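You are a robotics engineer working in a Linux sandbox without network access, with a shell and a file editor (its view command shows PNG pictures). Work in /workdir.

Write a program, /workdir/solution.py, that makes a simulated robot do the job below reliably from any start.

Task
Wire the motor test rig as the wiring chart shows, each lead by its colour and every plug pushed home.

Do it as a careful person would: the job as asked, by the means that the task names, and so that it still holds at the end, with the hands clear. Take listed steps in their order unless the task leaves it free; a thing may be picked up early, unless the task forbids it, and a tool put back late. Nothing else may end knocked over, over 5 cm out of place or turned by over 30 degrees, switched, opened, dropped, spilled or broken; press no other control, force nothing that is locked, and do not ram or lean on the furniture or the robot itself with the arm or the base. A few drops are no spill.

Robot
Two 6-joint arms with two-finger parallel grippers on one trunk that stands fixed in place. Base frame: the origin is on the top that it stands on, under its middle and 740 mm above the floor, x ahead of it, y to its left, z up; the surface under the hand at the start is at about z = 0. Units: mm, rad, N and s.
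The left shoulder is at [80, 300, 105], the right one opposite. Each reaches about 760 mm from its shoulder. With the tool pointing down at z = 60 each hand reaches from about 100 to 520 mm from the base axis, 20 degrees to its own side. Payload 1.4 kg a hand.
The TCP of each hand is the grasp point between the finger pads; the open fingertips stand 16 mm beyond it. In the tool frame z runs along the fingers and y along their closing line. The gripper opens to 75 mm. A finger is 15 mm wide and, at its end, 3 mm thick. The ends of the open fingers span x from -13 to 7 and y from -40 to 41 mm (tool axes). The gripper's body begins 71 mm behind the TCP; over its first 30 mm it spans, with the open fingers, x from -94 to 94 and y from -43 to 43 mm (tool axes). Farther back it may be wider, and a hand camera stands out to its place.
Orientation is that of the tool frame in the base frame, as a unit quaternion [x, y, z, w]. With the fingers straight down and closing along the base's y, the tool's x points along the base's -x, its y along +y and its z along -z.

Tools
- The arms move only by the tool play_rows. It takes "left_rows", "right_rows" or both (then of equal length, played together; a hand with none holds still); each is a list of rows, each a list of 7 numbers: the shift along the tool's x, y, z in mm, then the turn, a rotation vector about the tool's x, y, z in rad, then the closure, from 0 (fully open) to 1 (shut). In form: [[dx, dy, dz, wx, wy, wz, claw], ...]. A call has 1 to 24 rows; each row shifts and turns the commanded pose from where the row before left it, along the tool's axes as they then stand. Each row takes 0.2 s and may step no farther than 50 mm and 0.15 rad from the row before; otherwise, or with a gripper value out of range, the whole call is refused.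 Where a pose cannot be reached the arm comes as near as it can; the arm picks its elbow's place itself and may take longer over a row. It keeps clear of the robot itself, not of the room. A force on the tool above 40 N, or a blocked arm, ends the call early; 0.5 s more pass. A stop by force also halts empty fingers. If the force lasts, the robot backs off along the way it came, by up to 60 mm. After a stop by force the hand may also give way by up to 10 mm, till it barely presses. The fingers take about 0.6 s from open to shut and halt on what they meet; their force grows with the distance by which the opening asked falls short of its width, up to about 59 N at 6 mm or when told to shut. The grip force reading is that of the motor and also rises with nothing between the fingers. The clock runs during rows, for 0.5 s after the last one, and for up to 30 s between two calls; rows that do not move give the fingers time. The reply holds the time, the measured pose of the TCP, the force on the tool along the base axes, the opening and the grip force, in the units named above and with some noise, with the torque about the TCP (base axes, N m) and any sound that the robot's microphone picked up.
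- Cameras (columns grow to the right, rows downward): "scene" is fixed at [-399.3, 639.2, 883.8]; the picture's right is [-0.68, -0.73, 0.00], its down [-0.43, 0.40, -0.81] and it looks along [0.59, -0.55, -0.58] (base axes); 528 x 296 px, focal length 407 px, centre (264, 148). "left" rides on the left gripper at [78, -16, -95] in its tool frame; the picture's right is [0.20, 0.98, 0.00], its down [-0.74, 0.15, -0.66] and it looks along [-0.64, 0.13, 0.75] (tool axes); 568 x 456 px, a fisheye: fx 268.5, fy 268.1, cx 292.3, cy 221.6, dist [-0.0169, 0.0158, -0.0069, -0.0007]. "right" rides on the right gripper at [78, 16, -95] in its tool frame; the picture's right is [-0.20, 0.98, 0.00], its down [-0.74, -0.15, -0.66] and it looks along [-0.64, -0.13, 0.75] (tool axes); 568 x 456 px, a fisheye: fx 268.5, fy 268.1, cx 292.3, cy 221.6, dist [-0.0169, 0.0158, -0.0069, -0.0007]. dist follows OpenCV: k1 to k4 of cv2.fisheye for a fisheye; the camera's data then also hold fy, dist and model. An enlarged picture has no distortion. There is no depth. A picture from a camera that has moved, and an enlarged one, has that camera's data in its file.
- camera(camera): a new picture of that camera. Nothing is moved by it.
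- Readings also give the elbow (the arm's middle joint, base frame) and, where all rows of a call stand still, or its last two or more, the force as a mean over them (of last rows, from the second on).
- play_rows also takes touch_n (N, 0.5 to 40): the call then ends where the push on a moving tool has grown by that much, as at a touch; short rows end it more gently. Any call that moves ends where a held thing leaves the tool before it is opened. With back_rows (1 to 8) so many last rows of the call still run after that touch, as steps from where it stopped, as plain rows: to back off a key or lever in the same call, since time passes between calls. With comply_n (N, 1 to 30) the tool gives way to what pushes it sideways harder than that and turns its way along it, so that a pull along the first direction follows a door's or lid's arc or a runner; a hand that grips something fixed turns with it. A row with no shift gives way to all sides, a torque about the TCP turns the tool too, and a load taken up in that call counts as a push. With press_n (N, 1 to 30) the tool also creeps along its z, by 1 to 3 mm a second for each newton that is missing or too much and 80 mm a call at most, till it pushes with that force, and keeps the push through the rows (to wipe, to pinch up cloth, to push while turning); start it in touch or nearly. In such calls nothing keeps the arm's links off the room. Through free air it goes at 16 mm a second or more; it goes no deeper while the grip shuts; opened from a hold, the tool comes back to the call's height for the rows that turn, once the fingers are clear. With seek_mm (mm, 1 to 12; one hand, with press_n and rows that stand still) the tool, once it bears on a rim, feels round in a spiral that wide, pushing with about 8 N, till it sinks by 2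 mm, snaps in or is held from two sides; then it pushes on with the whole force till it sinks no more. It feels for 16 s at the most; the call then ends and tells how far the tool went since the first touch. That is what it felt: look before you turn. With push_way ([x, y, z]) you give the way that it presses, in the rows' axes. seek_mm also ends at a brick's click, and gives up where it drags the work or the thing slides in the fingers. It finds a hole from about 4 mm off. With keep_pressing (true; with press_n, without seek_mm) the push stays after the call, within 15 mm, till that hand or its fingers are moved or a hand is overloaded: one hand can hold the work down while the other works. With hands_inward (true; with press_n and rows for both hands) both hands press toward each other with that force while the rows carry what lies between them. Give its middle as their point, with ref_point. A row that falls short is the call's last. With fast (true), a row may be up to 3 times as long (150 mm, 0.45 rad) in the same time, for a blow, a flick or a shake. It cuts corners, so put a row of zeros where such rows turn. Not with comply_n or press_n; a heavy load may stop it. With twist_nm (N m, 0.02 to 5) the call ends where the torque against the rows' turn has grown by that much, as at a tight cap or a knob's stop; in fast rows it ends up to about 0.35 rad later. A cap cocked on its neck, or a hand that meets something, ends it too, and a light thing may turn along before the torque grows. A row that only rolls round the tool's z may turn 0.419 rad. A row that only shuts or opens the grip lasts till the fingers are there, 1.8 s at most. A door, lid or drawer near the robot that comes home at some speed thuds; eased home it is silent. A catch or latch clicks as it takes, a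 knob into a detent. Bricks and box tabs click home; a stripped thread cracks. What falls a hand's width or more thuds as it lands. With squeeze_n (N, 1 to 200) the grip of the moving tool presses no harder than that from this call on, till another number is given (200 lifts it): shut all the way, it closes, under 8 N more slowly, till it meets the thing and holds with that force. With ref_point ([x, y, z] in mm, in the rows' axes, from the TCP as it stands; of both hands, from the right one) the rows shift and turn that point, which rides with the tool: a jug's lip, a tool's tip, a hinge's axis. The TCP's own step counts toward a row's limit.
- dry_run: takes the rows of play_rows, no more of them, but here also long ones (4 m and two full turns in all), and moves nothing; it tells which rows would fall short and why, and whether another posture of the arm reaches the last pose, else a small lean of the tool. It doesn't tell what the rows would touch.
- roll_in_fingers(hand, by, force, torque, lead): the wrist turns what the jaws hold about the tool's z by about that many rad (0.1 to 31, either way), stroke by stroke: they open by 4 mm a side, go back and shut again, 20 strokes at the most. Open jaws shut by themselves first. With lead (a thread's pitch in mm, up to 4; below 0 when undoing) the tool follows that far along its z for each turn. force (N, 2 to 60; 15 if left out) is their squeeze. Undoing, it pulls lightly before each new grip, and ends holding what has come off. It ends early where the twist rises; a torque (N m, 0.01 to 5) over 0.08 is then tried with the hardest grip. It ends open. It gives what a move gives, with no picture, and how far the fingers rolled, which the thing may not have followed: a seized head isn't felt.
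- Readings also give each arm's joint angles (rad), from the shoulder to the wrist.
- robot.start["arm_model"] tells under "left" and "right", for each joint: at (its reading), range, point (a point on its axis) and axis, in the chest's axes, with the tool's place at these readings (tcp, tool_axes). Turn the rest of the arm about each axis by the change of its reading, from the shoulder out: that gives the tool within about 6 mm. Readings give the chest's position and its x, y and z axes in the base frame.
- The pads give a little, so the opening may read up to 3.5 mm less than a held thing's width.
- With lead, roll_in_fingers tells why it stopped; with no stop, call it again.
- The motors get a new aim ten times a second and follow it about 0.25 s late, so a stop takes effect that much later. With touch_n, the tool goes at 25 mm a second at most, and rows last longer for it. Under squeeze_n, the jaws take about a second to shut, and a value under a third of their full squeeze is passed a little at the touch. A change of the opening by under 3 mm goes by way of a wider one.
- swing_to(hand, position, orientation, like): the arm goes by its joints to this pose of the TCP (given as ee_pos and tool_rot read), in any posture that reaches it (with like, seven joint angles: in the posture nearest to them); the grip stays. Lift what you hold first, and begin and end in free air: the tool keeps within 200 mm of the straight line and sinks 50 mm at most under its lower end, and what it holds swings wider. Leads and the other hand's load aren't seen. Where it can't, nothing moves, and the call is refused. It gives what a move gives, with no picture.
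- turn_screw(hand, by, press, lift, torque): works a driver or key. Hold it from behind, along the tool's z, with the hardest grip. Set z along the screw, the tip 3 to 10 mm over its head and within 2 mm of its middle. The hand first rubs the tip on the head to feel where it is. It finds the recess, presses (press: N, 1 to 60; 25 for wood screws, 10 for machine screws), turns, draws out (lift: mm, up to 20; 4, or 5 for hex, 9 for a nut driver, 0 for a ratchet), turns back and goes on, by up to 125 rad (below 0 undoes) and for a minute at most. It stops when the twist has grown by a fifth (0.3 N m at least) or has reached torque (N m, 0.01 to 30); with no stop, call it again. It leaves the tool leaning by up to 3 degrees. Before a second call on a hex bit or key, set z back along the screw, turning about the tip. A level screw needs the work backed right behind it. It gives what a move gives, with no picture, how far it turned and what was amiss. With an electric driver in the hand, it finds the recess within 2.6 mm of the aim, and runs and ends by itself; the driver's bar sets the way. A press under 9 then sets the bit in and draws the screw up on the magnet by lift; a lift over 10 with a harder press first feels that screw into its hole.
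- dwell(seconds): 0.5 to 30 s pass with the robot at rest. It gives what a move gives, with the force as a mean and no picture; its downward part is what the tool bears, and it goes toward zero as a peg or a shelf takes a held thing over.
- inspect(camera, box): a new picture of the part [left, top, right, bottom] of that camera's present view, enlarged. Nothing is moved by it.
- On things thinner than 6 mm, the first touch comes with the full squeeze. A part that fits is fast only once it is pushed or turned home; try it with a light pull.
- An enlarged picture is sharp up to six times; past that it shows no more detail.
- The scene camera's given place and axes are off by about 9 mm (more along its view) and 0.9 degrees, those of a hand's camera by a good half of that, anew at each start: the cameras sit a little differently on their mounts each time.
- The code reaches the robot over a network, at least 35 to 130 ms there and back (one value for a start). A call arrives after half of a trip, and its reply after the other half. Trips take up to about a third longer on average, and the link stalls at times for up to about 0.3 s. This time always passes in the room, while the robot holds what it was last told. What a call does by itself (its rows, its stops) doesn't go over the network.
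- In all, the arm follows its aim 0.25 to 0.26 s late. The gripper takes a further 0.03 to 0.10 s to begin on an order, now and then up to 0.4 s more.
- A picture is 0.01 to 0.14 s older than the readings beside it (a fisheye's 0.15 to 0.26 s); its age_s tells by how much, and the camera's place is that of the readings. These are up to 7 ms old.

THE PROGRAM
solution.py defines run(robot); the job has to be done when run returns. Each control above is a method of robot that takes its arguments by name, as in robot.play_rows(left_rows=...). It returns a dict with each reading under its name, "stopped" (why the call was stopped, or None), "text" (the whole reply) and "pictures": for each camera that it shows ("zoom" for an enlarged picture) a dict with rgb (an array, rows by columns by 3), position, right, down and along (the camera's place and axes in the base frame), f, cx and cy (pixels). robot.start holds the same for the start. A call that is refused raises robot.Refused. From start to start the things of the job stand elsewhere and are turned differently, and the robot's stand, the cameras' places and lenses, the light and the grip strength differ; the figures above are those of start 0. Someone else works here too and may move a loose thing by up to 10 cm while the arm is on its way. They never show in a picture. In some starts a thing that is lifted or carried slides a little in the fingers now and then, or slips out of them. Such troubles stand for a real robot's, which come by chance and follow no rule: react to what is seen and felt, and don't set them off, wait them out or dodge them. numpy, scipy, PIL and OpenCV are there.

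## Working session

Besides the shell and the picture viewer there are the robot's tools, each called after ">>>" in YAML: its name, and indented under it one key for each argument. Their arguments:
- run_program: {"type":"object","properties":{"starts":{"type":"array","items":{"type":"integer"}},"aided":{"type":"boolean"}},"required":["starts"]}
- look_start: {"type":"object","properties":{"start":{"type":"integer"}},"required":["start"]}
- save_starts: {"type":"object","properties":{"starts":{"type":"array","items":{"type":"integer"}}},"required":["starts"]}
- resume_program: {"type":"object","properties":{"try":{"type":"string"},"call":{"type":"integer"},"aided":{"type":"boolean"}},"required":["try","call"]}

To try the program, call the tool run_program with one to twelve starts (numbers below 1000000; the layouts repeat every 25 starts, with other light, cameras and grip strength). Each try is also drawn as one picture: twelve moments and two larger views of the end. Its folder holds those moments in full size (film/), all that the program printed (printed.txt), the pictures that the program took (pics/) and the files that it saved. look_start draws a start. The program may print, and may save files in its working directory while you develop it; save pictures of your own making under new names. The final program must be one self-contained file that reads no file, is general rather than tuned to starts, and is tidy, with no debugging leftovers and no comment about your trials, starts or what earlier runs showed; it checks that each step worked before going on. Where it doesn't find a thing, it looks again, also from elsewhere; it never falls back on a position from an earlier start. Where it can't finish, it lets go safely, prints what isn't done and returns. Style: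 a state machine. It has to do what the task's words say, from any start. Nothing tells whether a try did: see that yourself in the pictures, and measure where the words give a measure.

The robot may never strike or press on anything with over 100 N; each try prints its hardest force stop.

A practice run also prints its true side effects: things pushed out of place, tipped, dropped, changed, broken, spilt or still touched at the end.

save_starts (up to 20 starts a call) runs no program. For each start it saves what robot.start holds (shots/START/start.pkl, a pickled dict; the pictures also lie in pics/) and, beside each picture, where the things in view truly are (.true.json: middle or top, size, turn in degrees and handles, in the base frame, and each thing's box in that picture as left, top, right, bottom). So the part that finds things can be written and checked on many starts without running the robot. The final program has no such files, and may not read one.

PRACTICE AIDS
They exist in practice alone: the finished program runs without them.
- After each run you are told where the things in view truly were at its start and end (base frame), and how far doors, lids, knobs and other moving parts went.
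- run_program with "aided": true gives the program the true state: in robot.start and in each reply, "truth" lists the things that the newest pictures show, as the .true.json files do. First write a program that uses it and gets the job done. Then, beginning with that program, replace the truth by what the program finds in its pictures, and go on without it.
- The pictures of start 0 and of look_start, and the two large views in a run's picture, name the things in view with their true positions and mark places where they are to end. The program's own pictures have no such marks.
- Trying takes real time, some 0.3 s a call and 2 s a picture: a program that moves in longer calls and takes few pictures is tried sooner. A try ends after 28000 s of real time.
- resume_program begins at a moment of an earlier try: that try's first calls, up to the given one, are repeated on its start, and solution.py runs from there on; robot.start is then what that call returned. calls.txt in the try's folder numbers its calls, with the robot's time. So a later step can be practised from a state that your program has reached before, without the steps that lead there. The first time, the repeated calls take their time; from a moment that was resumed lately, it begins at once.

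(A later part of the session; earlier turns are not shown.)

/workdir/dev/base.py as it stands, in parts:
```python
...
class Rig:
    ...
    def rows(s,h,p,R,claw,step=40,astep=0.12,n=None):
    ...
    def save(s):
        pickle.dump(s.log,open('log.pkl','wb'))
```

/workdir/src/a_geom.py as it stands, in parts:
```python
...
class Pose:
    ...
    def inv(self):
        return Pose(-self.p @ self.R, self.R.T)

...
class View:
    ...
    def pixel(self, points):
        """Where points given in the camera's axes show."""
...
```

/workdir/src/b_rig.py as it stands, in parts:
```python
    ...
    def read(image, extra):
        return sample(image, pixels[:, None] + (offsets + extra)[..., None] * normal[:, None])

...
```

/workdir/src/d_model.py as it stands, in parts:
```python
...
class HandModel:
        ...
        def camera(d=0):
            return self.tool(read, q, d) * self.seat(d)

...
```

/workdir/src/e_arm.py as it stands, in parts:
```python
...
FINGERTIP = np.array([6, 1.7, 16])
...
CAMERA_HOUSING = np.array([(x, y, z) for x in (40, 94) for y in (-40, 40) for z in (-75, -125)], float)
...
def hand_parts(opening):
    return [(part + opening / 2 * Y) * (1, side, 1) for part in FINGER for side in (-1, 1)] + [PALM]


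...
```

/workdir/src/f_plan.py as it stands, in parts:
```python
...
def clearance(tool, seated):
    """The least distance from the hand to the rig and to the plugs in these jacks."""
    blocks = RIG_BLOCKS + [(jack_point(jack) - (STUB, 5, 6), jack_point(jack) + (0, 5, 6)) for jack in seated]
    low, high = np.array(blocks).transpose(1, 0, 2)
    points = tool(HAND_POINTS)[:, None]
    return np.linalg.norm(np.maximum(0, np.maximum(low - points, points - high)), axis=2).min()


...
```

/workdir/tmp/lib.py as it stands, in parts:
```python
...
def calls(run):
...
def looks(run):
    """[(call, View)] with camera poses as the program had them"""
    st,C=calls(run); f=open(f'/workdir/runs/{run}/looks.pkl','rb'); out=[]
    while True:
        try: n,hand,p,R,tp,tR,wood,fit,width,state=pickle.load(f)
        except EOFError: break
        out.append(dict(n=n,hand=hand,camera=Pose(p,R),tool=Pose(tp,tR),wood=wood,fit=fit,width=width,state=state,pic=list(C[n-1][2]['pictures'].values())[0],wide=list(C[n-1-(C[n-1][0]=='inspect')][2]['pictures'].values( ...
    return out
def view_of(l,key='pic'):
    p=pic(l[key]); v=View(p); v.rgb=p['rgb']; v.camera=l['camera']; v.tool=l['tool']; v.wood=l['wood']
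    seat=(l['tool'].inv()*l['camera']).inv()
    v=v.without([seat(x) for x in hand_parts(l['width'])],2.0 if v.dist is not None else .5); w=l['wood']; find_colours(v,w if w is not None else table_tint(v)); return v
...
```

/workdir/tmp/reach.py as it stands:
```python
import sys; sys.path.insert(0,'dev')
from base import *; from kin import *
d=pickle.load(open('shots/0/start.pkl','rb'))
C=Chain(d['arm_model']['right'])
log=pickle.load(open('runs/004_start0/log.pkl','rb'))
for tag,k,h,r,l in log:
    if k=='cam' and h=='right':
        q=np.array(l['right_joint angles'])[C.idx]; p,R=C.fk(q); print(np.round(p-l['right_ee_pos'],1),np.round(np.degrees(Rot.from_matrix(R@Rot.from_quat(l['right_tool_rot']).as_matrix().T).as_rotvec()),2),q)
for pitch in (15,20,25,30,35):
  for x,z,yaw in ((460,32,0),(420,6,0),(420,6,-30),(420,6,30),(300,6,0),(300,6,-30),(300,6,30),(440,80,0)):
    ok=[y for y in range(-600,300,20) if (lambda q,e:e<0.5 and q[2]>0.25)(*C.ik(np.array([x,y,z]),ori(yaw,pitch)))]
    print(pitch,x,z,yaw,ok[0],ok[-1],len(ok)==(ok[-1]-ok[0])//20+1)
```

View /workdir/tmp/a.png

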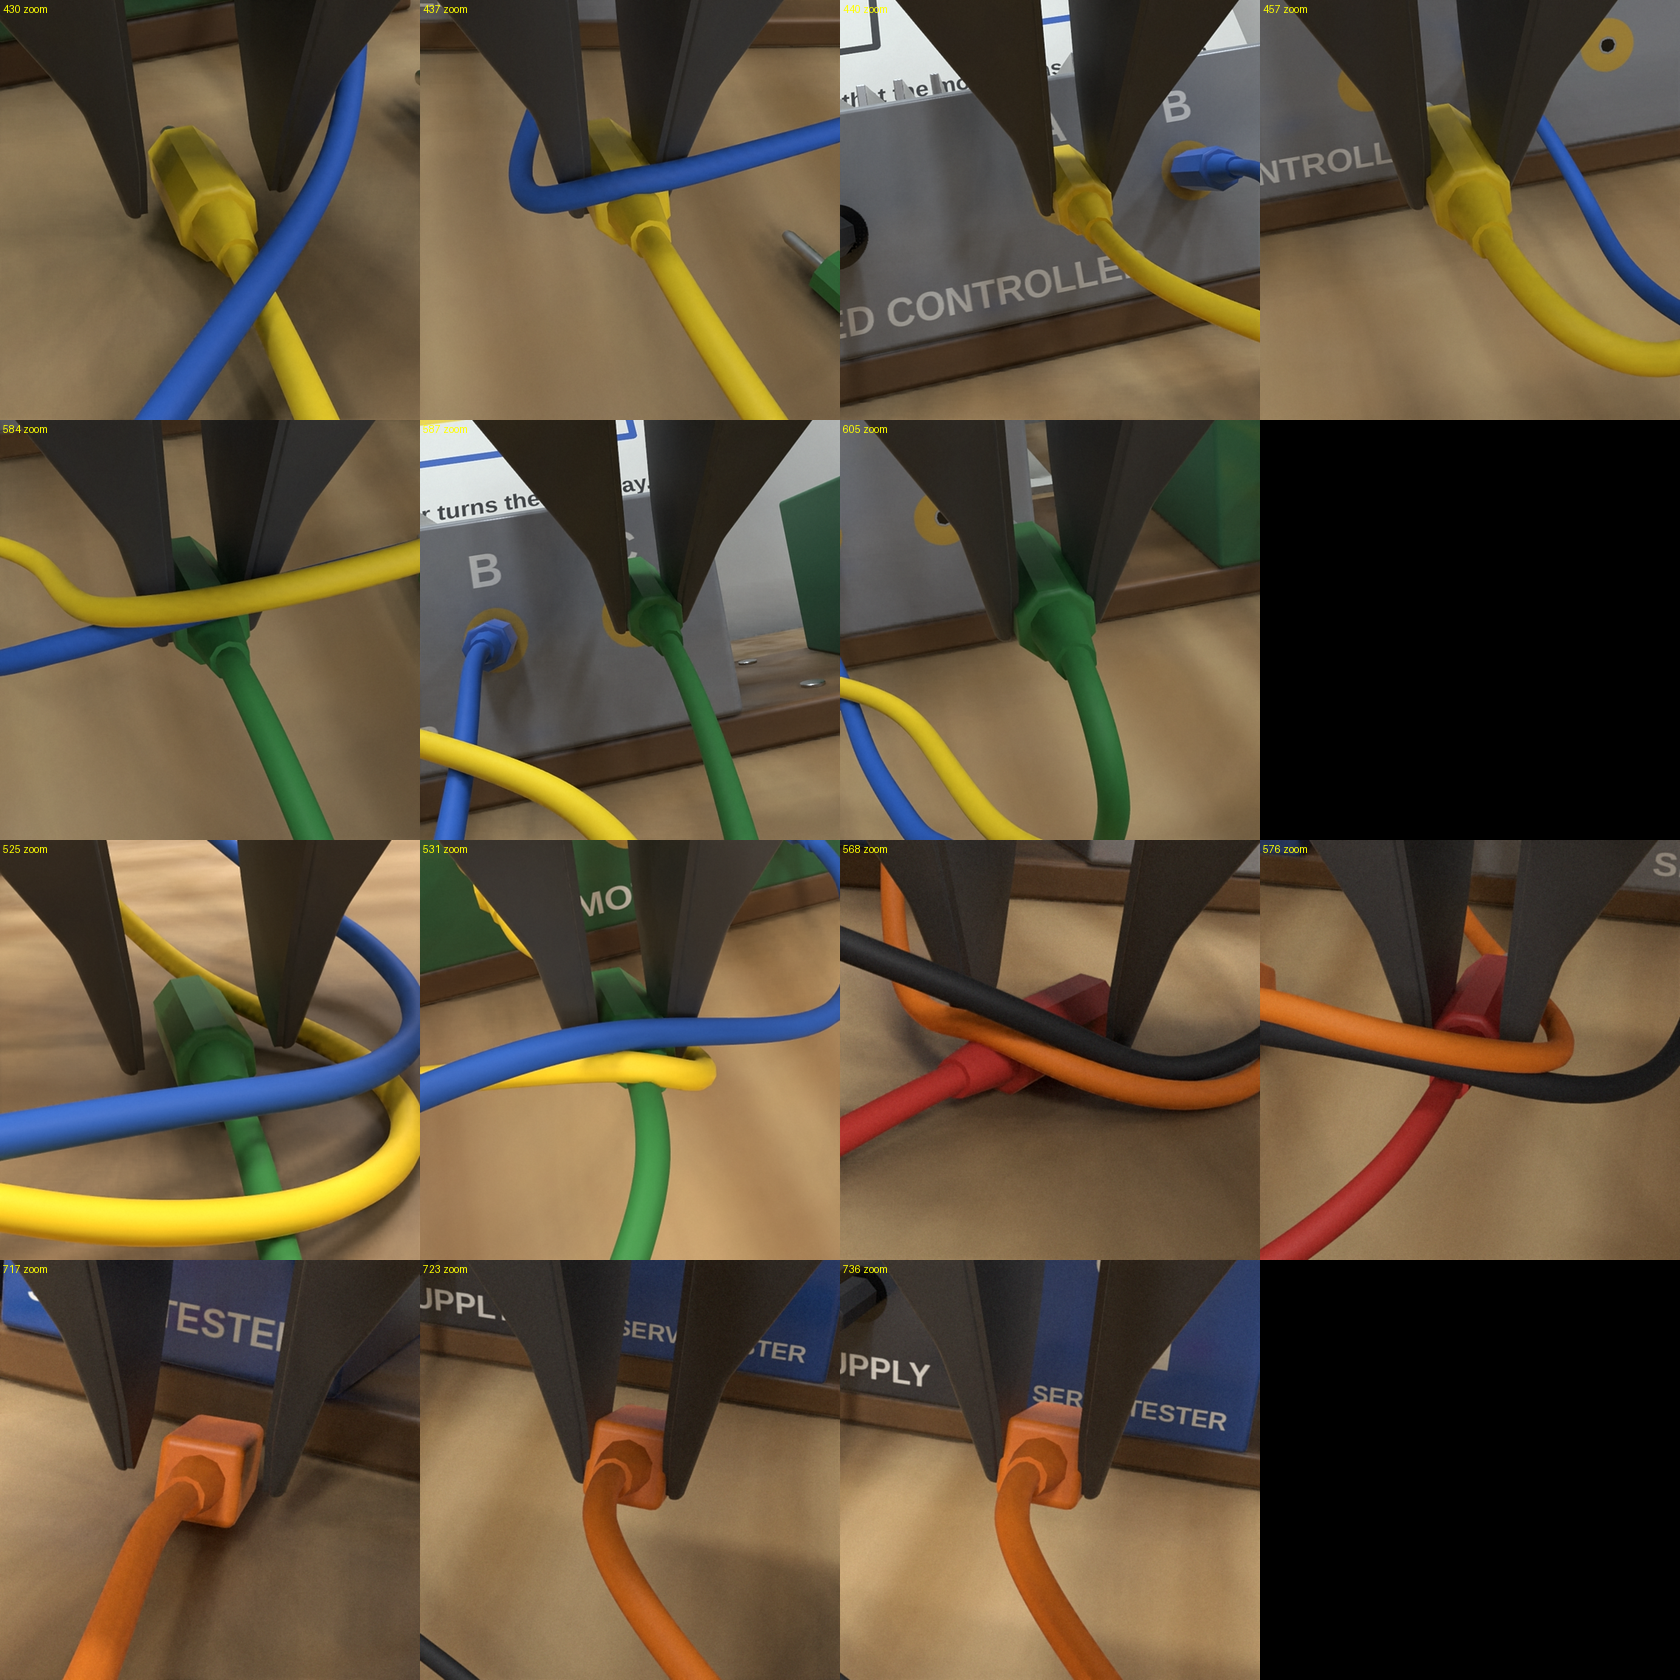

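```bash
cd /workdir; f(){ echo "== $1"; grep -v ' seen \|options\|crossed' runs/017_start$1/notes.txt | awk -v a=$2 -v b=$3 '$1>=a && $1<=b' | cut -c1-170; }; f 10 360 382; f 10 435 452; f 3 206 224; f 4 630 680; f 11 423 441; f 5 584 622
```

```text
== 10
362 464s r STATE approach black controller - 
369 471s r hover [-115.75 -113.87    5.57] -45 -1 0.79 0.67 51 39 [-0.03 -0.12  0.03] 
369 471s r way 0.6 True True [-19.75   0.    -4.7 ] 
369 471s r STATE grasp black controller - 
369 471s r past [0. 0. 0.] out 23.14535531148493 
374 477s r low [ 0.1  -0.23 -0.01] 0.59 10 3 err [-14.1  -23.24   4.57] 
378 482s r shut err [ -7.41 -15.81   9.81] 0.0 
378 482s r STATE let_go black controller - 
380 486s r STATE look_again black controller - 
380 486s r STATE overview black controller - 
== 10
435 556s r over -270.6724112541667 [162, 188, 168] 
435 556s r STATE choose blue None 
435 556s r   way black controller - right 13.4 True True 21.1 
435 556s r   way black controller - left 10.4 True True 27.6 
435 556s r   way green controller C right 13.8 False False 18.6 
435 556s r   way black None right 10.4 True False 27.3 
435 556s r   way black None left 9.2 True False 26.3 
435 556s r   way green None right 8.8 False False 23.3 
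435 556s r   way blue None right 3.3 True False 21.0 
435 556s r   way blue motor 3 right 3.3 True True 21.2 
435 556s r STATE approach green controller C 
440 563s r hover [ -10.01 -420.93    5.58] 27 0 0.96 0.95 180 255 [ 1.3  -2.74 -3.2 ] 
440 563s r way 1.4 True True [-19.79  -0.01  -4.7 ] 
440 563s r STATE grasp green controller C 
440 563s r past [8.03 4.07 0.  ] out 0 
445 569s r low [0.17 0.07 0.1 ] 0.97 59 187 err [ -0.48   0.36 -11.49] 
449 574s r shut err [ 2.24  0.11 -5.22] 9.7 
449 574s r STATE lift green controller C 
450 576s r STATE carry green controller C 
451 579s r STATE check_grip green controller C 
== 3
206 271s r over -401.4561579177169 [301, 289, 333] 
206 271s r STATE choose green motor 2 
206 271s r   way green controller C right 14.1 False False 27.6 
206 271s r   way green None right 9.1 False False 29.7 
206 271s r STATE approach green controller C 
211 281s r hover [ -17.86 -350.13    5.56] 49 0 0.92 0.93 263 343 [0.16 0.03 0.05] 
211 281s r way 13.0 False False [-60.75   0.37  -4.76] 
211 281s r STATE grasp green controller C 
211 281s r past [0. 0. 0.] out 59.1601407425174 
216 287s r low [ 0.68 -0.13  0.06] 0.93 27 151 err [-3.13  0.73 -4.83] 
218 290s r shut err [ 1.19 -1.77  0.19] 1.9 
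218 290s r STATE lift green controller C 
219 293s r STATE set_down green controller C 
219 293s r spot 14.7 [-130.   -580.      5.58] 0 
221 296s r STATE put_back green controller C 
222 302s r STATE let_go green controller C 
223 303s r STATE look_again green controller C 
223 303s r STATE overview green controller C 
== 4
630 794s r over -530 [146, 151, 139] 
630 794s r STATE choose red motor 3 
630 794s r   way green motor 2 right 13.1 False False 14.4 
630 794s r   way green controller C right 25.4 True False 22.3 
630 794s r   way green None right 8.1 False False 16.0 
630 794s r   way green None right 20.4 True False 27.2 
630 794s r STATE approach green motor 2 
635 800s r hover [-134.49 -507.65    5.61] -32 -1 0.77 0.72 102 105 [ 0.45 -0.38  0.08] 
635 800s r way 13.0 False False [-60.66   0.56  -5.63] 
635 800s r STATE grasp green motor 2 
635 800s r past [0. 0. 0.] out 66.7451530864068 
640 807s r low [ 0.82 -0.66  0.47] 1.0 11 83 err [ 1.27  1.93 -2.31] 
642 810s r shut err [ 0.48  0.91 -1.35] 1.7 
642 810s r STATE lift green motor 2 
643 813s r STATE set_down green motor 2 
643 813s r spot 2.0 [ -80.   -700.      4.86] 0 
645 816s r STATE put_back green motor 2 
646 819s r STATE let_go green motor 2 
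647 821s r STATE look_again green motor 2 
647 821s r STATE overview green motor 2 
654 829s r over -474.5050691201083 [167, 148, 121] 
654 829s r STATE choose green motor 2 
654 829s r   way green motor 2 right 13.3 False False 14.1 
654 829s r   way green controller C right 8.4 True True 10.8 
654 829s r   way green None right 8.3 False False 18.8 
654 829s r STATE approach green controller C 
659 836s r hover [ -99.93 -458.6    -2.89] -15 -58 0.45 0.29 149 166 [-1.95 -0.73  0.03] 
659 836s r STATE look_again green controller C 
659 836s r STATE overview green controller C 
666 843s r over -476.71887173112503 [166, 146, 117] 
666 843s r STATE choose green controller C 
666 843s r   way green motor 2 right 13.7 False False 14.5 
666 843s r   way green controller C right 8.7 True True 14.1 
666 843s r   way green None right 8.7 False False 19.1 
666 843s r STATE approach green controller C 
671 851s r hover [ -96.11 -458.62  -10.73] -7 -60 0.53 0.36 149 167 [ 7.8   0.18 -1.42] 
671 851s r way 9.5 True True [-11.18   0.7    3.63] 
671 851s r STATE grasp green controller C 
671 851s r past [0. 0. 0.] out 0 
676 858s r low [-1.51 -1.62 -0.12] 0.79 19 84 err [-0.79  0.74 -2.14] 
678 861s r shut err [ 0.46 -0.63  0.15] 2.0 
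678 861s r STATE let_go green controller C 
679 862s r STATE look_again green controller C 
679 862s r STATE overview green controller C 
== 11
423 546s l over -184.13814557925704 [176, 177, 173] 
423 546s l STATE choose black controller - 
423 546s l   way red controller + left 14.2 False False 14.0 
423 546s l   way red controller + right 18.2 False False 20.9 
423 546s l   way yellow controller A right 8.9 True False 14.9 
423 546s l   way red None left 9.2 False False 19.5 
423 546s l   way red None right 13.2 False False 27.2 
423 546s l   way yellow None right 3.9 True False 16.1 
423 546s l   way yellow None right 3.1 True False 15.8 
423 546s l STATE approach red controller + 
428 554s l hover [-121.51 -201.43    5.52] -56 0 0.89 0.82 61 99 [2.07 0.28 0.  ] 
428 554s l way 14.2 False False [-90.6    0.71  -4.99] 
428 554s l STATE grasp red controller + 
428 554s l past [0. 0. 0.] out 89.99530519448419 
433 560s l low [ 4.22 -0.38  0.39] 0.93 28 63 err [ 1.7  -4.85 -3.57] 
435 562s l shut err [ 0.15 -0.15 -1.01] 1.7 
435 562s l STATE lift red controller + 
436 566s l STATE set_down red controller + 
436 566s l spot 4.4 [ -80.  -160.     5.4] 0 
438 568s l STATE put_back red controller + 
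439 571s l STATE let_go red controller + 
440 573s l STATE look_again red controller + 
440 573s l STATE overview red controller + 
== 5
584 717s r over -530 [117, 196, 135] 
584 717s r STATE choose red motor 3 
584 717s r   way yellow controller A right 9.3 True True 7.3 
584 717s r   way orange tester OUT right 8.5 True True 13.1 
584 717s r   way orange tester OUT left 8.5 True True 11.8 
584 717s r   way yellow None right 9.3 True False 16.1 
584 717s r STATE approach yellow controller A 
589 722s r hover [ -85.42 -589.75    8.21] -29 -3 0.76 0.57 82 88 [-5.13  0.86  2.51] 
589 722s r way 9.4 True True [-12.58   0.01  -4.69] 
589 722s r STATE grasp yellow controller A 
589 722s r past [-1.51 15.74  0.  ] out 32.20772861623911 
594 728s r low [0. 0. 0.] 0.0 0 37 err [-0.69 -0.93 -2.81] 
596 730s r shut err [1.15 1.2  1.17] 0.0 
596 730s r STATE let_go yellow controller A 
597 732s r STATE look_again yellow controller A 
597 732s r STATE overview yellow controller A 
604 740s r over -579.9972780608136 [101, 193, 129] 
604 740s r STATE choose yellow controller A 
604 740s r   way yellow controller A right 12.2 False False 13.4 
604 740s r   way yellow None right 7.2 False False 17.3 
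604 740s r   way orange tester OUT right 8.5 True True 19.6 
604 740s r   way orange tester OUT left 8.5 True True 18.4 
604 740s r STATE approach yellow controller A 
609 748s r hover [ -31.01 -542.58    5.56] 8 0 0.97 0.95 105 160 [ 2.29  0.32 -1.89] 
609 748s r way 13.8 False False [-70.53   0.    -5.09] 
609 748s r STATE grasp yellow controller A 
609 748s r past [ 1.25 -6.89 -0.  ] out 70.33349574917773 
614 755s r low [2.38 0.01 0.24] 0.95 38 117 err [ 2.73  1.09 -2.58] 
616 757s r shut err [ 0.31 -0.58 -0.32] 1.2 
616 757s r STATE lift yellow controller A 
618 760s r STATE put_back yellow controller A 
619 763s r STATE let_go yellow controller A 
621 765s r STATE look_again yellow controller A 
621 765s r STATE overview yellow controller A 
```

```bash
cd /workdir; cat dev/reach.py | head -30; python3 dev/reach.py 017 | cut -c1-200
```

```text
exec(open('/workdir/tmp/lib.py').read())
import glob,re
for d in sorted(glob.glob(f'runs/{sys.argv[1]}_start*')):
    run=d.split('/')[1]; st,C=calls(run); states={}
    for l in open(f'runs/{run}/notes.txt'):
        w=l.split()
        if len(w)>4 and w[3]=='STATE': states[int(w[0])]=w[4]
    state='survey'; out=[]
    for i,(n,kw,r) in enumerate(C):
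        state=states.get(i,state)
        if n!='play_rows' or isinstance(r,str): continue
        h='left' if 'left_rows' in kw else 'right'
        for l in r['text'].splitlines():
            if 'out of reach' in l and not (state=='survey' and i>100): out.append(f"{i+1}{h[0]} {state[:5]} {re.sub(r' [(]1 is at the shoulder[)]|the arm | and .*','',l.split(': ')[-1])[:50]} {np.round(r[h+'_ee_pos']).astype(int).tolist()}")
            if l.startswith('heard') and 'snap' not in l: out.append(f"{i+1} {l}")
    print(run,len(out),' | '.join(out[:5]))
017_start0 1 687 heard: pop
017_start1 2 542l overv joint 4 at its end; short by 12.0 mm [376, -112, 79] | 543l overv joint 4 at its end; short by 9.0 mm [377, -106, 87]
017_start10 0 
017_start11 3 437l set_d would meet the robot's body; short by 3.0 mm [235, 233, 82] | 438l set_d would meet the robot's body; short by 12.0 mm [235, 233, 82] | 586 heard: pop
017_start2 1 754 heard: pop
017_start3 2 220r set_d would meet the robot's body; short by 6.0 mm [273, -301, 81] | 221r set_d would meet the robot's body; short by 10.0 mm [273, -301, 81]
017_start4 4 347l carry joint 4 at its end; short by 6.0 mm [304, -109, 100] | 490 heard: pop | 644r set_d would meet the robot's body; short by 9.0 mm [228, -321, 83] | 645r set_d would meet the robo
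017_start5 3 482 heard: pop | 617r lift would meet the robot's body; short by 4.0 mm [285, -323, 48] | 618r lift would meet the robot's body; short by 10.0 mm [285, -323, 48]
017_start6 2 72r overv joint 4 at its end; short by 7.0 mm [310, 125, 158] | 543 heard: pop
017_start7 0 
017_start8 3 282l overv joint 4 at its end; short by 12.0 mm [374, -54, 67] | 283l overv joint 4 at its end; short by 11.0 mm [373, -53, 74] | 574 heard: pop
017_start9 0 
```

```bash
cd /workdir; cat tmp/lib.py; cat > tmp/calls.py <<'EOF'
exec(open('/workdir/tmp/lib.py').read())
run,a,b=sys.argv[1],int(sys.argv[2]),int(sys.argv[3])
st,C=calls(run)
for i,(n,kw,r) in enumerate(C):
    if not a<=i+1<=b or n!='play_rows': continue
    h='left' if 'left_rows' in kw else 'right'; rows=np.array(kw[h+'_rows']); R=Rotation.from_quat(r[h+'_tool_rot']).as_matrix()
    z=R[:,2]; print(i+1,h[0],len(rows),'rows sum',(R@rows[:,:3].sum(0)).round(0),np.degrees(R@rows[:,3:6].sum(0)).round(0),'pos',np.round(r[h+'_ee_pos']),'pitch',round(np.degrees(np.arccos(-z[2]))),'yaw',round(np.degrees(np.arctan2(-R[0,1],R[1,1]))),'q',np.round(r[h+'_joint angles'],2),'F',r[h+'_contact_force'],'elb',np.round(r[h+'_elbow']))
    for l in r['text'].splitlines():
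        if 'reach' in l or 'stopped' in l or 'heard' in l: print('     ',l[:260])
EOF
python3 tmp/calls.py 017_start11 434 440; python3 tmp/calls.py 017_start3 218 222;  python3 tmp/calls.py 017_start5 616 619; python3 tmp/calls.py 017_start10 359 380; python3 tmp/calls.py 017_start10 440 450; python3 dev/sheet.py 017_start10 365 369 374 440 444 445 -c 3 -w 500
```

```text
import pickle,time,sys,os,json
from PIL import Image
src=''.join(open(f'/workdir/src/{n}.py').read() for n in ('a_geom','b_rig','c_plug','d_model') if os.path.exists(f'/workdir/src/{n}.py')); exec(src)
np.set_printoptions(suppress=True,linewidth=200,precision=2)
def survey(run):
    log=[l for l in pickle.load(open(f'runs/{run}/log.pkl','rb')) if l[0]=='rig']
    st=pickle.load(open(f"shots/{run.split('start')[1]}/start.pkl",'rb')); M={}; out=[]
    for h in HANDS:
        read=Pose(st[h+'_ee_pos'],Rotation.from_quat(st[h+'_tool_rot']).as_matrix())
        m=M[h]=HandModel(Chain(st['arm_model'][h],st['chest position']),read.inv()*View(st['pictures'][h]).as_read); m.ok=False
        L=[(log[i],log[i+1]) for i in range(0,len(log),2) if log[i][2]==h][::-1]; L[0],L[1]=L[1],L[0]
        for rep in range(2):
          for (t,k,_,r,l),z in L:
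            v=View(r['pictures'][h]); q=np.array(l[h+'_joint angles'])[m.chain.joints]; read=v.as_read*m.nominal_seat.inv()
            n=m.follow(v,q,afresh=not m.ok); m.ok=True
            v.tool=m.tool(read,q); v.camera=v.tool*m.seat(); v.n=n; v.hand=h; v.rgb=r['pictures'][h]['rgb']; v.read=read; v.q=q
            v.zoom=View(z[3]['pictures']['zoom']); v.zoom.camera=v.camera; v.zoom.tool=v.tool; v.zoom.rgb=z[3]['pictures']['zoom']['rgb']
            if rep: out.append(v)
    return M,out
def ray(v,u):
    m=(np.asarray(u,float)-v.centre)/v.focal
    if v.dist is None: return unit(np.r_[m,1])
    d=np.linalg.norm(m); th=d
    for _ in range(6): th=d/np.polyval([*v.dist[::-1],1],th**2)
    return np.r_[m*np.sin(th)/d,np.cos(th)]
def draw_plug(im,v,cam,plug,colour,col=(255,0,255),S=1):
    sh=shape_of(colour); ic=cam.inv()*plug; pts=outline(sh,ic.inv().p)[0]
    for u in v.pixel(ic(np.r_[pts,[[sh.pin,0,0]]])): cv2.circle(im,tuple(int(round(x)) for x in (u+.5)*S-.5),1,col,-1)
def calls(run):
    f=open(f'/workdir/runs/{run}/calls.pkl','rb'); start=pickle.load(f); out=[]
    pics=sorted(p for p in os.listdir(f'/workdir/runs/{run}/pics') if p.endswith('.png') and not p.startswith('000'))
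    pics.sort(key=lambda p:int(p.split('_')[0]))
    while True:
        try: c=pickle.load(f)
        except EOFError: break
        if not isinstance(c[2],str):
            for k,p in c[2]['pictures'].items(): p['file']=f'/workdir/runs/{run}/pics/'+pics.pop(0)
        out.append(c)
    return start,out
def pic(p): return dict(p,rgb=np.array(Image.open(p['file']).convert('RGB')))
def load_views(f='tmp/Vall.pkl'):
    Vs=[]
    for d in pickle.load(open(f,'rb')):
        v=View.__new__(View); v.__dict__=d; z=View.__new__(View); z.__dict__=d['zoom']; v.zoom=z; Vs.append(v)
    return Vs
def looks(run):
    """[(call, View)] with camera poses as the program had them"""
    st,C=calls(run); f=open(f'/workdir/runs/{run}/looks.pkl','rb'); out=[]
    while True:
        try: n,hand,p,R,tp,tR,wood,fit,width,state=pickle.load(f)
        except EOFError: break
        out.append(dict(n=n,hand=hand,camera=Pose(p,R),tool=Pose(tp,tR),wood=wood,fit=fit,width=width,state=state,pic=list(C[n-1][2]['pictures'].values())[0],wide=list(C[n-1-(C[n-1][0]=='inspect')][2]['pictures'].values())[0]))
    return out
def view_of(l,key='pic'):
    p=pic(l[key]); v=View(p); v.rgb=p['rgb']; v.camera=l['camera']; v.tool=l['tool']; v.wood=l['wood']
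    seat=(l['tool'].inv()*l['camera']).inv()
    v=v.without([seat(x) for x in hand_parts(l['width'])],2.0 if v.dist is not None else .5); w=l['wood']; find_colours(v,w if w is not None else table_tint(v)); return v
exec(open('/workdir/src/e_arm.py').read())
def mosaic(vs,x0=0,x1=-380,y0=130,y1=-760,res=1.0,z=3):
    xs,ys=np.arange(x0,x1,-res),np.arange(y0,y1,-res); T=np.stack(np.broadcast_arrays(xs[:,None],ys[None],z),-1)
    best=np.zeros(T.shape[:2]); out=np.zeros(T.shape,np.uint8)
    for v in vs:
        u=v.pixel(v.camera.inv()(T)); w=sample(v.clear,u)*unit(v.camera.p-T)[...,2]; m=w>best; best[m]=w[m]; out[m]=sample(v.rgb,u)[m]
    return out

RGB=dict(red=(255,0,0),orange=(255,140,0),yellow=(255,255,0),green=(0,200,0),blue=(60,100,255),black=(0,0,0))
def draw_scene(sc,y0,plugs=(),lines=(),W=640,S=1.0,photo=True):
    """top view: photo mosaic | cloud, brightness by height"""
    m=mosaic(sc.views,x0=0,x1=-350,y0=y0,y1=y0-W,res=1/S).copy(); im=np.full_like(m,150)
    P=lambda p:(int((y0-p[1])*S),int(-p[0]*S))
    pts=sorted(((p[2],c,p) for c,cl in sc.clouds.items() for p in cl),key=lambda t:t[0])
    for z,c,p in pts:
        k=min(1,max(0,(z-8)/70)); cv2.circle(im,P(p),max(1,int(S)),tuple(float(a*(1-k)+255*k) for a in RGB[c]),-1)
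    for c,pl in plugs:
        for t in (m,im): cv2.line(t,P(pl(-26*X)),P(pl.p),(255,0,255),1); cv2.circle(t,P(pl.p),2,(255,255,255),-1)
    for ln in lines: cv2.polylines(im,[np.array([P(p) for p in ln],np.int32)],False,(255,255,255),1)
    return m,im
434 l 2 rows sum [ 0. -1. -3.] [-0. -0. -0.] pos [276. 171.  18.] pitch 33 yaw -59 q [ 0.46 -0.32  0.    2.58  0.36  1.32 -0.52] F [-1.3, 1.0, 3.4] elb [  4. 327. 356.]
435 l 3 rows sum [0. 0. 0.] [0. 0. 0.] pos [276. 171.  17.] pitch 33 yaw -59 q [ 0.46 -0.32  0.    2.59  0.35  1.32 -0.52] F [-1.7, 1.7, 5.5] elb [  3. 328. 355.]
436 l 15 rows sum [-52.  76.  66.] [ 0.  0. -0.] pos [225. 248.  82.] pitch 33 yaw -59 q [ 0.09 -0.71  0.    2.49  0.96  1.16 -0.86] F [0.4, -1.5, -1.2] elb [-91. 314. 305.]
437 l 17 rows sum [   9. -115.  -53.] [-2. -3. 56.] pos [235. 233.  82.] pitch 33 yaw -52 q [ 0.26 -0.71  0.    2.5   0.84  1.3  -0.6 ] F [2.1, 2.3, 4.5] elb [-88. 339. 305.]
      left hand out of reach, approached as far as the arm can: row 2 (row 2: the arm would meet the robot's body; short by 3.0 mm and 0.035 rad)
438 l 11 rows sum [  -2. -101.  -52.] [-3. -1. 49.] pos [235. 233.  82.] pitch 33 yaw -52 q [ 0.26 -0.71  0.    2.5   0.84  1.3  -0.6 ] F [3.4, 1.3, 2.8] elb [-88. 339. 305.]
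      left hand out of reach, approached as far as the arm can: row 1 (row 1: the arm would meet the robot's body; short by 12.0 mm and 0.087 rad)
439 l 14 rows sum [ 36. -65. -62.] [-1.  1. -7.] pos [272. 168.  21.] pitch 33 yaw -57 q [ 0.46 -0.33  0.    2.58  0.37  1.31 -0.48] F [-1.0, 1.0, 1.8] elb [  0. 329. 354.]
440 l 3 rows sum [0. 0. 0.] [0. 0. 0.] pos [272. 169.  21.] pitch 33 yaw -57 q [ 0.46 -0.33  0.    2.58  0.38  1.31 -0.48] F [-0.4, -0.3, -0.4] elb [  0. 329. 354.]
218 r 3 rows sum [0. 0. 0.] [0. 0. 0.] pos [ 383. -150.   19.] pitch 34 yaw 47 q [ 0.36  0.09  0.    2.23  0.27  1.32 -0.39] F [-0.3, -0.3, 1.6] elb [ 102. -284.  368.]
219 r 12 rows sum [-40. -44.  65.] [ 0.  0. -0.] pos [ 342. -197.   82.] pitch 33 yaw 47 q [ 0.26 -0.19  0.    2.22  0.6   1.27 -0.49] F [0.6, 0.7, -1.9] elb [  30. -308.  364.]
220 r 20 rows sum [-120. -108.  -53.] [ -0.   1. -49.] pos [ 273. -301.   81.] pitch 33 yaw 10 q [-0.07 -0.61  0.    2.48  0.71  1.43 -0.21] F [2.0, -0.1, 1.4] elb [ -71. -291.  322.]
      right hand out of reach, approached as far as the arm can: row 11 (row 11: the arm would meet the robot's body; short by 6.0 mm and 0.035 rad)
221 r 7 rows sum [-19. -35. -48.] [ -0.  -0. -13.] pos [ 273. -301.   81.] pitch 33 yaw 10 q [-0.07 -0.61  0.    2.48  0.71  1.43 -0.21] F [1.6, 0.1, 1.7] elb [ -71. -291.  322.]
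      right hand out of reach, approached as far as the arm can: row 1 (row 1: the arm would meet the robot's body; short by 10.0 mm and 0.035 rad)
222 r 22 rows sum [ 53. 175. -60.] [ 0. -1. 37.] pos [ 382. -152.   21.] pitch 34 yaw 47 q [ 0.36  0.09  0.    2.23  0.28  1.33 -0.39] F [0.0, -0.6, 1.7] elb [ 100. -285.  368.]
616 r 3 rows sum [0. 0. 0.] [0. 0. 0.] pos [ 340. -308.   21.] pitch 35 yaw 10 q [-0.07 -0.25  0.    2.54  0.24  1.44 -0.21] F [-4.1, 1.4, 3.0] elb [  15. -297.  361.]
617 r 13 rows sum [-75.  -9.  61.] [-0. -0. -0.] pos [ 285. -323.   48.] pitch 39 yaw 10 q [-0.16 -0.63  0.    2.66  0.44  1.41 -0.3 ] F [3.2, -1.2, -1.0] elb [ -74. -278.  318.]
      right hand out of reach, approached as far as the arm can: row 8 (row 8: the arm would meet the robot's body; short by 4.0 mm and 0.0 rad)
618 r 5 rows sum [-16.   5.  39.] [2. 4. 0.] pos [ 285. -323.   48.] pitch 39 yaw 10 q [-0.16 -0.63  0.    2.66  0.44  1.41 -0.3 ] F [2.6, -1.8, -0.6] elb [ -74. -278.  318.]
      right hand out of reach, approached as far as the arm can: row 1 (row 1: the arm would meet the robot's body; short by 10.0 mm and 0.017 rad)
619 r 9 rows sum [ 53.  17. -30.] [2. 4. 0.] pos [ 318. -302.   17.] pitch 32 yaw 10 q [-0.08 -0.28  0.    2.56  0.33  1.41 -0.2 ] F [-12.1, -1.6, 32.2] elb [   8. -296.  359.]
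360 l 2 rows sum [-1.  0.  6.] [-1. -8.  4.] pos [218. -32. 158.] pitch 25 yaw 0 q [1.2  0.29 0.   1.35 1.34 1.97 1.17] F [2.4, -5.3, 2.3] elb [ 95. 211. 358.]
361 l 14 rows sum [-87. 431.  26.] [-2. 10. 25.] pos [232. 410. 188.] pitch 15 yaw 25 q [-0.57 -0.29  0.    1.81  1.37  1.54 -0.13] F [-1.7, -0.7, -0.5] elb [ 13. 270. 358.]
362 r 8 rows sum [ 11. 207. -47.] [-0. -7. 40.] pos [ 319. -220.  141.] pitch 21 yaw 15 q [ 0.3  -0.18  0.    1.93  1.02  1.58  0.04] F [-1.6, -1.0, -1.6] elb [  33. -308.  365.]
363 r 9 rows sum [132. 231. -38.] [  6.  13. -58.] pos [314.  57. 102.] pitch 9 yaw -44 q [0.91 0.61 0.   1.1  1.39 1.72 1.67] F [-0.4, 0.1, 0.4] elb [ 165. -164.  321.]
365 r 8 rows sum [  50.   53. -103.] [-23. -42.  11.] pos [324. 121.  19.] pitch 56 yaw -30 q [1.24 1.12 0.   0.7  1.53 2.54 1.93] F [1.0, -8.6, 28.5] elb [143. -56. 221.]
366 r 2 rows sum [  8.  15. -16.] [ 4. -3. -1.] pos [323. 119.  26.] pitch 56 yaw -30 q [1.24 1.11 0.   0.68 1.55 2.53 1.92] F [1.0, -3.2, 13.1] elb [143. -58. 223.]
      stopped in row 2 (right hand): the force on the tool passed its limit at 47 N (the readings are from after the stop); the commanded pose is now the measured one
367 r 2 rows sum [  9.  17. -23.] [ 4. -4. -0.] pos [322. 119.  17.] pitch 56 yaw -30 q [1.24 1.13 0.   0.67 1.56 2.54 1.92] F [-0.7, -11.7, 36.0] elb [144. -55. 217.]
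370 r 13 rows sum [-13. -66.   3.] [15. 21. -9.] pos [317.  77.  18.] pitch 35 yaw -44 q [1.11 0.72 0.   1.29 1.15 2.18 1.93] F [-6.7, -1.8, 22.6] elb [ 147. -126.  303.]
371 r 4 rows sum [ -6. -11.   6.] [-3.  3.  0.] pos [322.  83.  22.] pitch 34 yaw -45 q [1.09 0.74 0.   1.25 1.16 2.16 1.93] F [-2.5, 1.0, 12.0] elb [ 150. -125.  301.]
372 r 4 rows sum [  1.   1. -13.] [-0. -1.  0.] pos [321.  81.  17.] pitch 35 yaw -44 q [1.1  0.73 0.   1.28 1.14 2.18 1.93] F [-4.7, 4.8, 26.8] elb [ 149. -124.  301.]
375 r 2 rows sum [ 0. -0. -5.] [-0.  0.  0.] pos [321.  80.  13.] pitch 35 yaw -44 q [1.1  0.74 0.   1.29 1.13 2.18 1.92] F [-5.2, 4.5, 29.8] elb [ 149. -124.  301.]
376 r 2 rows sum [-0.  0. -0.] [ 0.  0. -0.] pos [321.  80.  13.] pitch 35 yaw -44 q [1.1  0.74 0.   1.29 1.13 2.18 1.92] F [-5.9, 5.1, 28.7] elb [ 149. -124.  301.]
377 r 2 rows sum [-0.  0. -0.] [ 0.  0. -0.] pos [320.  80.  13.] pitch 35 yaw -44 q [1.1  0.73 0.   1.3  1.12 2.18 1.92] F [-4.9, 5.8, 28.4] elb [ 149. -125.  301.]
378 r 3 rows sum [0. 0. 0.] [0. 0. 0.] pos [315.  74.  11.] pitch 34 yaw -44 q [1.1  0.74 0.   1.29 1.16 2.17 1.92] F [-7.8, 2.1, 27.7] elb [ 149. -124.  301.]
379 r 4 rows sum [15. 29. -7.] [ 7. -8.  0.] pos [315.  76.  20.] pitch 38 yaw -41 q [1.13 0.7  0.   1.33 1.12 2.24 1.93] F [-3.9, 1.1, 12.5] elb [ 141. -127.  306.]
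      stopped in row 4 (right hand): the force on the tool passed its limit at 47 N (the readings are from after the stop); the commanded pose is now the measured one
380 r 3 rows sum [0. 0. 0.] [0. 0. 0.] pos [318.  81.  24.] pitch 39 yaw -41 q [1.13 0.7  0.   1.33 1.1  2.25 1.93] F [2.1, 4.4, 3.3] elb [ 140. -128.  308.]
441 r 11 rows sum [ 34.  19. -49.] [-1. -0. 20.] pos [ 415. -286.   35.] pitch 35 yaw 27 q [-0.02  0.04  0.    2.22  0.31  1.32 -0.44] F [2.5, 0.2, -0.8] elb [  91. -301.  369.]
442 r 3 rows sum [-1. -1.  1.] [ 0. -0.  0.] pos [ 415. -287.   38.] pitch 36 yaw 28 q [-0.03  0.04  0.    2.22  0.31  1.32 -0.45] F [-0.7, 0.0, 0.6] elb [  90. -301.  369.]
443 r 4 rows sum [ -1.   0. -13.] [-0.  0.  0.] pos [ 414. -286.   32.] pitch 36 yaw 28 q [-0.03  0.04  0.    2.24  0.28  1.31 -0.45] F [-11.6, -0.6, 18.0] elb [  91. -301.  369.]
446 r 4 rows sum [ -0.   0. -12.] [-0.  0. -0.] pos [ 414. -286.   29.] pitch 37 yaw 28 q [-0.03  0.04  0.    2.26  0.25  1.3  -0.45] F [-9.5, -0.3, 9.2] elb [  90. -301.  369.]
      stopped in row 4 (right hand): the force on the tool passed its limit at 50 N (the readings are from after the stop); the commanded pose is now the measured one
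447 r 3 rows sum [ 0.  0. -9.] [-0.  1. -0.] pos [ 412. -286.   24.] pitch 36 yaw 28 q [-0.03  0.05  0.    2.26  0.25  1.31 -0.45] F [-20.3, -2.7, 24.2] elb [  94. -301.  369.]
448 r 2 rows sum [ 2. -0. -4.] [-0. -0.  0.] pos [ 411. -286.   26.] pitch 36 yaw 28 q [-0.03  0.04  0.    2.26  0.26  1.3  -0.45] F [-9.7, 0.6, 9.5] elb [  92. -301.  369.]
      stopped in row 2 (right hand): the force on the tool passed its limit at 45 N (the readings are from after the stop); the commanded pose is now the measured one
449 r 3 rows sum [0. 0. 0.] [0. 0. 0.] pos [ 412. -286.   25.] pitch 36 yaw 28 q [-0.03  0.05  0.    2.26  0.26  1.3  -0.45] F [-4.6, -0.1, 5.1] elb [  93. -301.  369.]
450 r 9 rows sum [-34.  -1.  65.] [-0. -0. -0.] pos [ 379. -286.   87.] pitch 36 yaw 28 q [-0.04 -0.17  0.    2.2   0.54  1.3  -0.45] F [1.2, 0.7, -2.6] elb [  36. -299.  365.]
```

View /workdir/tmp/a.png

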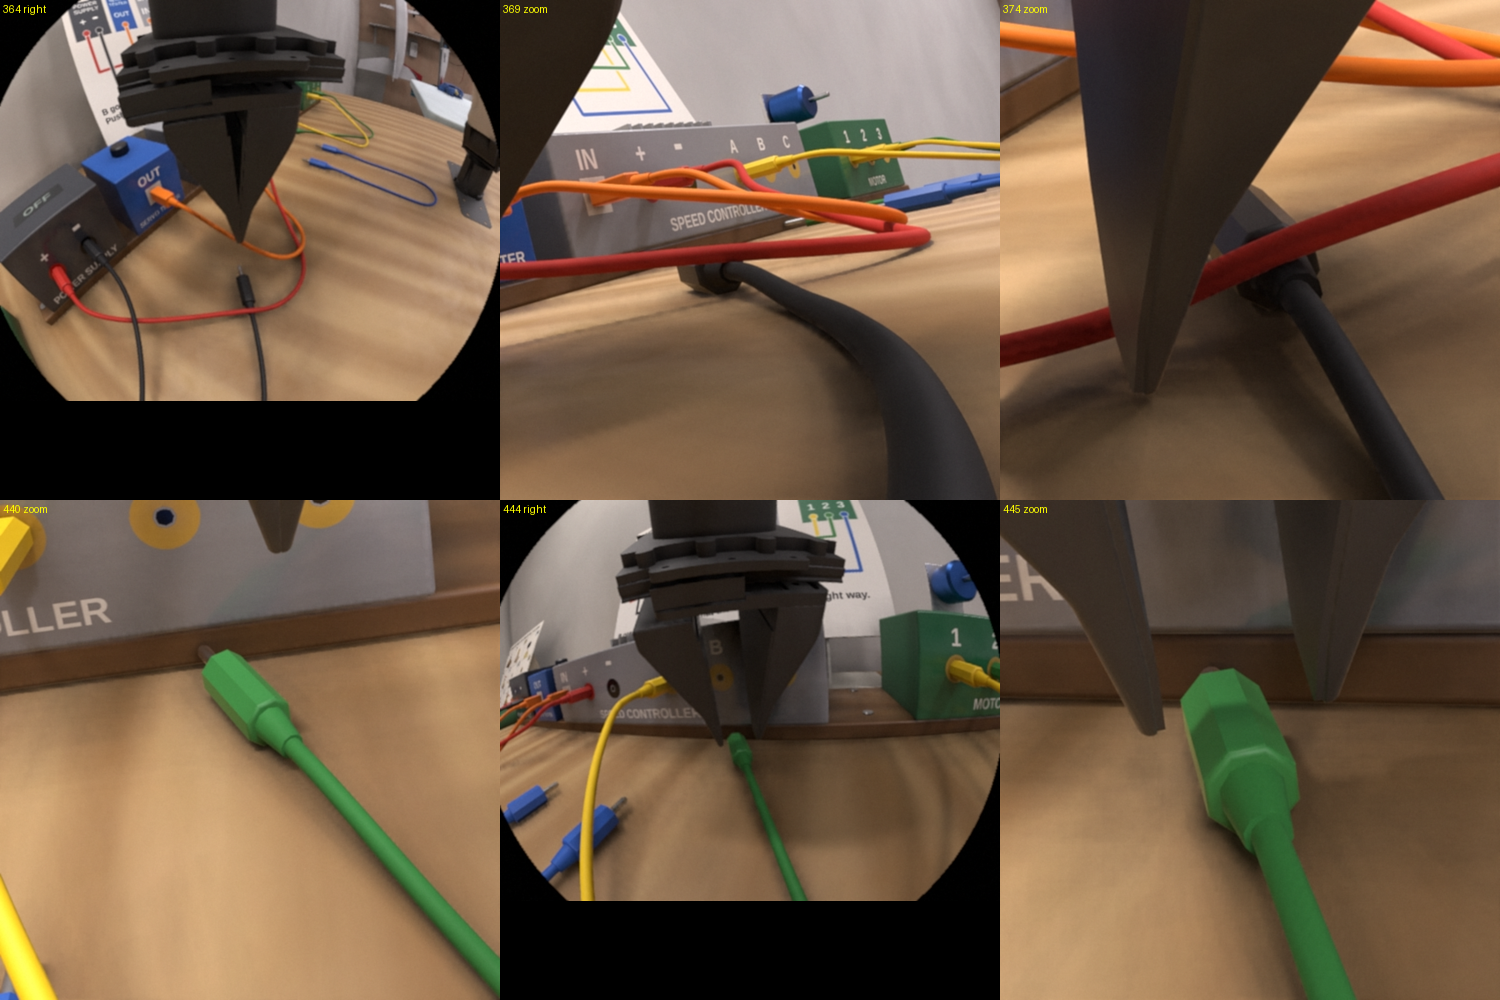

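```bash
cd /workdir; cat > /tmp/c.py <<'EOF'
exec(open('/workdir/tmp/lib.py').read())
exec(open('/workdir/src/f_plan.py').read())
L=looks('017_start10'); l=[l for l in L if l['n']==445][0]; t=l['tool']; print(t.p,t.R, t(FINGERTIP*(1,0,1)))
for part in hand_parts(19)+[CAMERA_HOUSING]:
    print(t(part).round(0).tolist())
print(clearance(t,{'controller A'}))
st,C=calls('017_start10')
for j in st['arm_model']['right']['joints'] if 'joints' in st['arm_model']['right'] else st['arm_model']['right']: print(j)
v=view_of(l,'wide'); im=cv2.resize(v.rgb,None,fx=3,fy=3,interpolation=cv2.INTER_CUBIC)
for part in hand_parts(19):
    u=v.pixel(v.camera.inv()(t(part))); cv2.polylines(im,[cv2.convexHull(((u+.5)*3).astype(np.int32))],True,(255,0,255),1)
Image.fromarray(im).rotate(180).save('tmp/a.png')
EOF
python3 /tmp/c.py; sed -n 95,175p src/a_geom.py
```

```text
[ -31.13 -432.08   28.88] [[-0.74 -0.45  0.5 ]
 [-0.38  0.89  0.25]
 [-0.56 -0.   -0.83]] [ -27.58 -430.32   12.26]
[[-24.0, -439.0, 12.0], [-22.0, -442.0, 12.0], [-19.0, -437.0, 17.0], [-17.0, -439.0, 17.0], [-17.0, -435.0, 28.0], [-15.0, -435.0, 49.0], [-12.0, -440.0, 49.0], [-36.0, -445.0, 32.0], [-33.0, -453.0, 32.0]]
[[-33.0, -422.0, 12.0], [-34.0, -419.0, 12.0], [-27.0, -420.0, 17.0], [-29.0, -417.0, 17.0], [-25.0, -418.0, 28.0], [-24.0, -418.0, 49.0], [-26.0, -412.0, 49.0], [-45.0, -429.0, 32.0], [-49.0, -421.0, 32.0]]
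[[-15.0, -435.0, 49.0], [-12.0, -440.0, 49.0], [-36.0, -445.0, 32.0], [-33.0, -453.0, 32.0], [-48.0, -480.0, 69.0], [-59.0, -485.0, 87.0], [-70.0, -462.0, 87.0], [-16.0, -435.0, 127.0], [-16.0, -463.0, 119.0]]
[[-24.0, -418.0, 49.0], [-26.0, -412.0, 49.0], [-45.0, -429.0, 32.0], [-49.0, -421.0, 32.0], [-80.0, -417.0, 69.0], [-90.0, -423.0, 87.0], [-79.0, -445.0, 87.0], [-25.0, -418.0, 127.0], [-47.0, -401.0, 119.0]]
[[-38.0, -505.0, 87.0], [-70.0, -521.0, 141.0], [-94.0, -394.0, 87.0], [-127.0, -411.0, 141.0], [28.0, -471.0, 137.0], [-4.0, -487.0, 191.0], [-28.0, -361.0, 137.0], [-60.0, -377.0, 191.0]]
[[-80.0, -502.0, 69.0], [-105.0, -514.0, 110.0], [-116.0, -430.0, 69.0], [-141.0, -443.0, 110.0], [-120.0, -522.0, 39.0], [-145.0, -535.0, 80.0], [-156.0, -451.0, 38.0], [-181.0, -463.0, 80.0]]
12.352100938444082
at
range
point
axis
slides
tcp
tool_axes
def jacobian(f, steps):
    """f(0) and its derivative, by differences."""
    at_zero = f(np.zeros(len(steps)))
    return at_zero, np.array([(f(d) - at_zero) / d.sum() for d in np.diag(steps)]).T


POSE_STEPS = [0.05] * 3 + [2e-4] * 3


class Chain:
    """Kinematics of one arm, in the base frame."""

    def __init__(self, model, chest):
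        self.joints = [i for i, (low, high) in enumerate(model["range"]) if high > low]
        self.home = np.array(model["at"], float)[self.joints]
        self.limits = np.array(model["range"], float)[self.joints]
        self.limits[2, 0] = 0.6  # the elbow stays well short of straight
        self.points = np.array(model["point"], float)[self.joints] + chest
        self.axes = unit(np.array(model["axis"], float)[self.joints])
        self.tool = Pose(np.add(model["tcp"], chest), Rotation.from_matrix(np.transpose(model["tool_axes"])).as_matrix())

    def forward(self, q):
        """The tool's pose and its Jacobian."""
        link, axes, points = Pose(), [], []
        for axis, point, angle in zip(self.axes, self.points, q - self.home):
            axes.append(link.R @ axis)
            points.append(link(point))
            R = turn(axis * angle)
            link = link * Pose(point - R @ point, R)
        tool = link * self.tool
        return tool, np.hstack([np.cross(axes, tool.p - np.array(points)), axes]).T

    def inverse(self, goal, q=None, margin=0.0):
        """Joint angles for a pose, and how far they miss it."""
        q = self.home if q is None else q
        scale = np.array([1, 1, 1, 200, 200, 200.0])
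        for _ in range(60):
            tool, J = self.forward(q)
            miss = goal.minus(tool) * scale
            if np.linalg.norm(miss) < 0.02:
                break
            J = J * scale[:, None]
            step = np.linalg.solve(J.T @ J + 25 * np.eye(len(q)), J.T @ miss)
            step *= min(1, 0.3 / max(np.abs(step).max(), 1e-9))
            before, q = q, np.clip(q + step, self.limits[:, 0] + margin, self.limits[:, 1] - margin)
            if (q != before + step).any() and np.abs(q - before).max() < 0.003:
                break
        return q, np.linalg.norm(miss)


# ---------------------------------------------------------------- pictures

def sample(image, pixels):
    pixels = np.atleast_2d(pixels).astype(np.float32)
    grid = pixels if pixels.ndim == 3 else pixels[:, None]
    values = cv2.remap(image, grid[..., 0], grid[..., 1], cv2.INTER_LINEAR, borderMode=cv2.BORDER_CONSTANT)
    return values if pixels.ndim == 3 else values[:, 0]


class View:
    """A picture with its lens."""

    def __init__(self, picture):
        self.image = cv2.GaussianBlur(np.asarray(picture["rgb"], np.float32), (0, 0), 0.7)
        self.focal = np.array([picture["f"], picture.get("fy", picture["f"])], float)
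        self.centre = np.array([picture["cx"], picture["cy"]], float) - 0.5
        self.dist = picture.get("dist")
        axes = np.transpose([picture["right"], picture["down"], picture["along"]])
        self.as_read = Pose(picture["position"], Rotation.from_matrix(axes).as_matrix())
        rows, columns = np.indices(self.image.shape[:2])
        clear = np.pad(np.ones(np.subtract(rows.shape, 4), bool), 2)
        if self.dist is not None:
            clear &= np.hypot(columns - self.centre[0], rows - self.centre[1]) < 1.04 * self.focal[0]
        self.clear = clear.astype(np.float32)
        self.camera = None  # its pose in the rig frame
        self.masks = self.covered = None  # 1 where each lead's colour shows, and where any does or nothing can be seen
        self.bare = None  # 1 where the table shows

    def pixel(self, points):
        """Where points given in the camera's axes show."""
        points = np.asarray(points, float)
```

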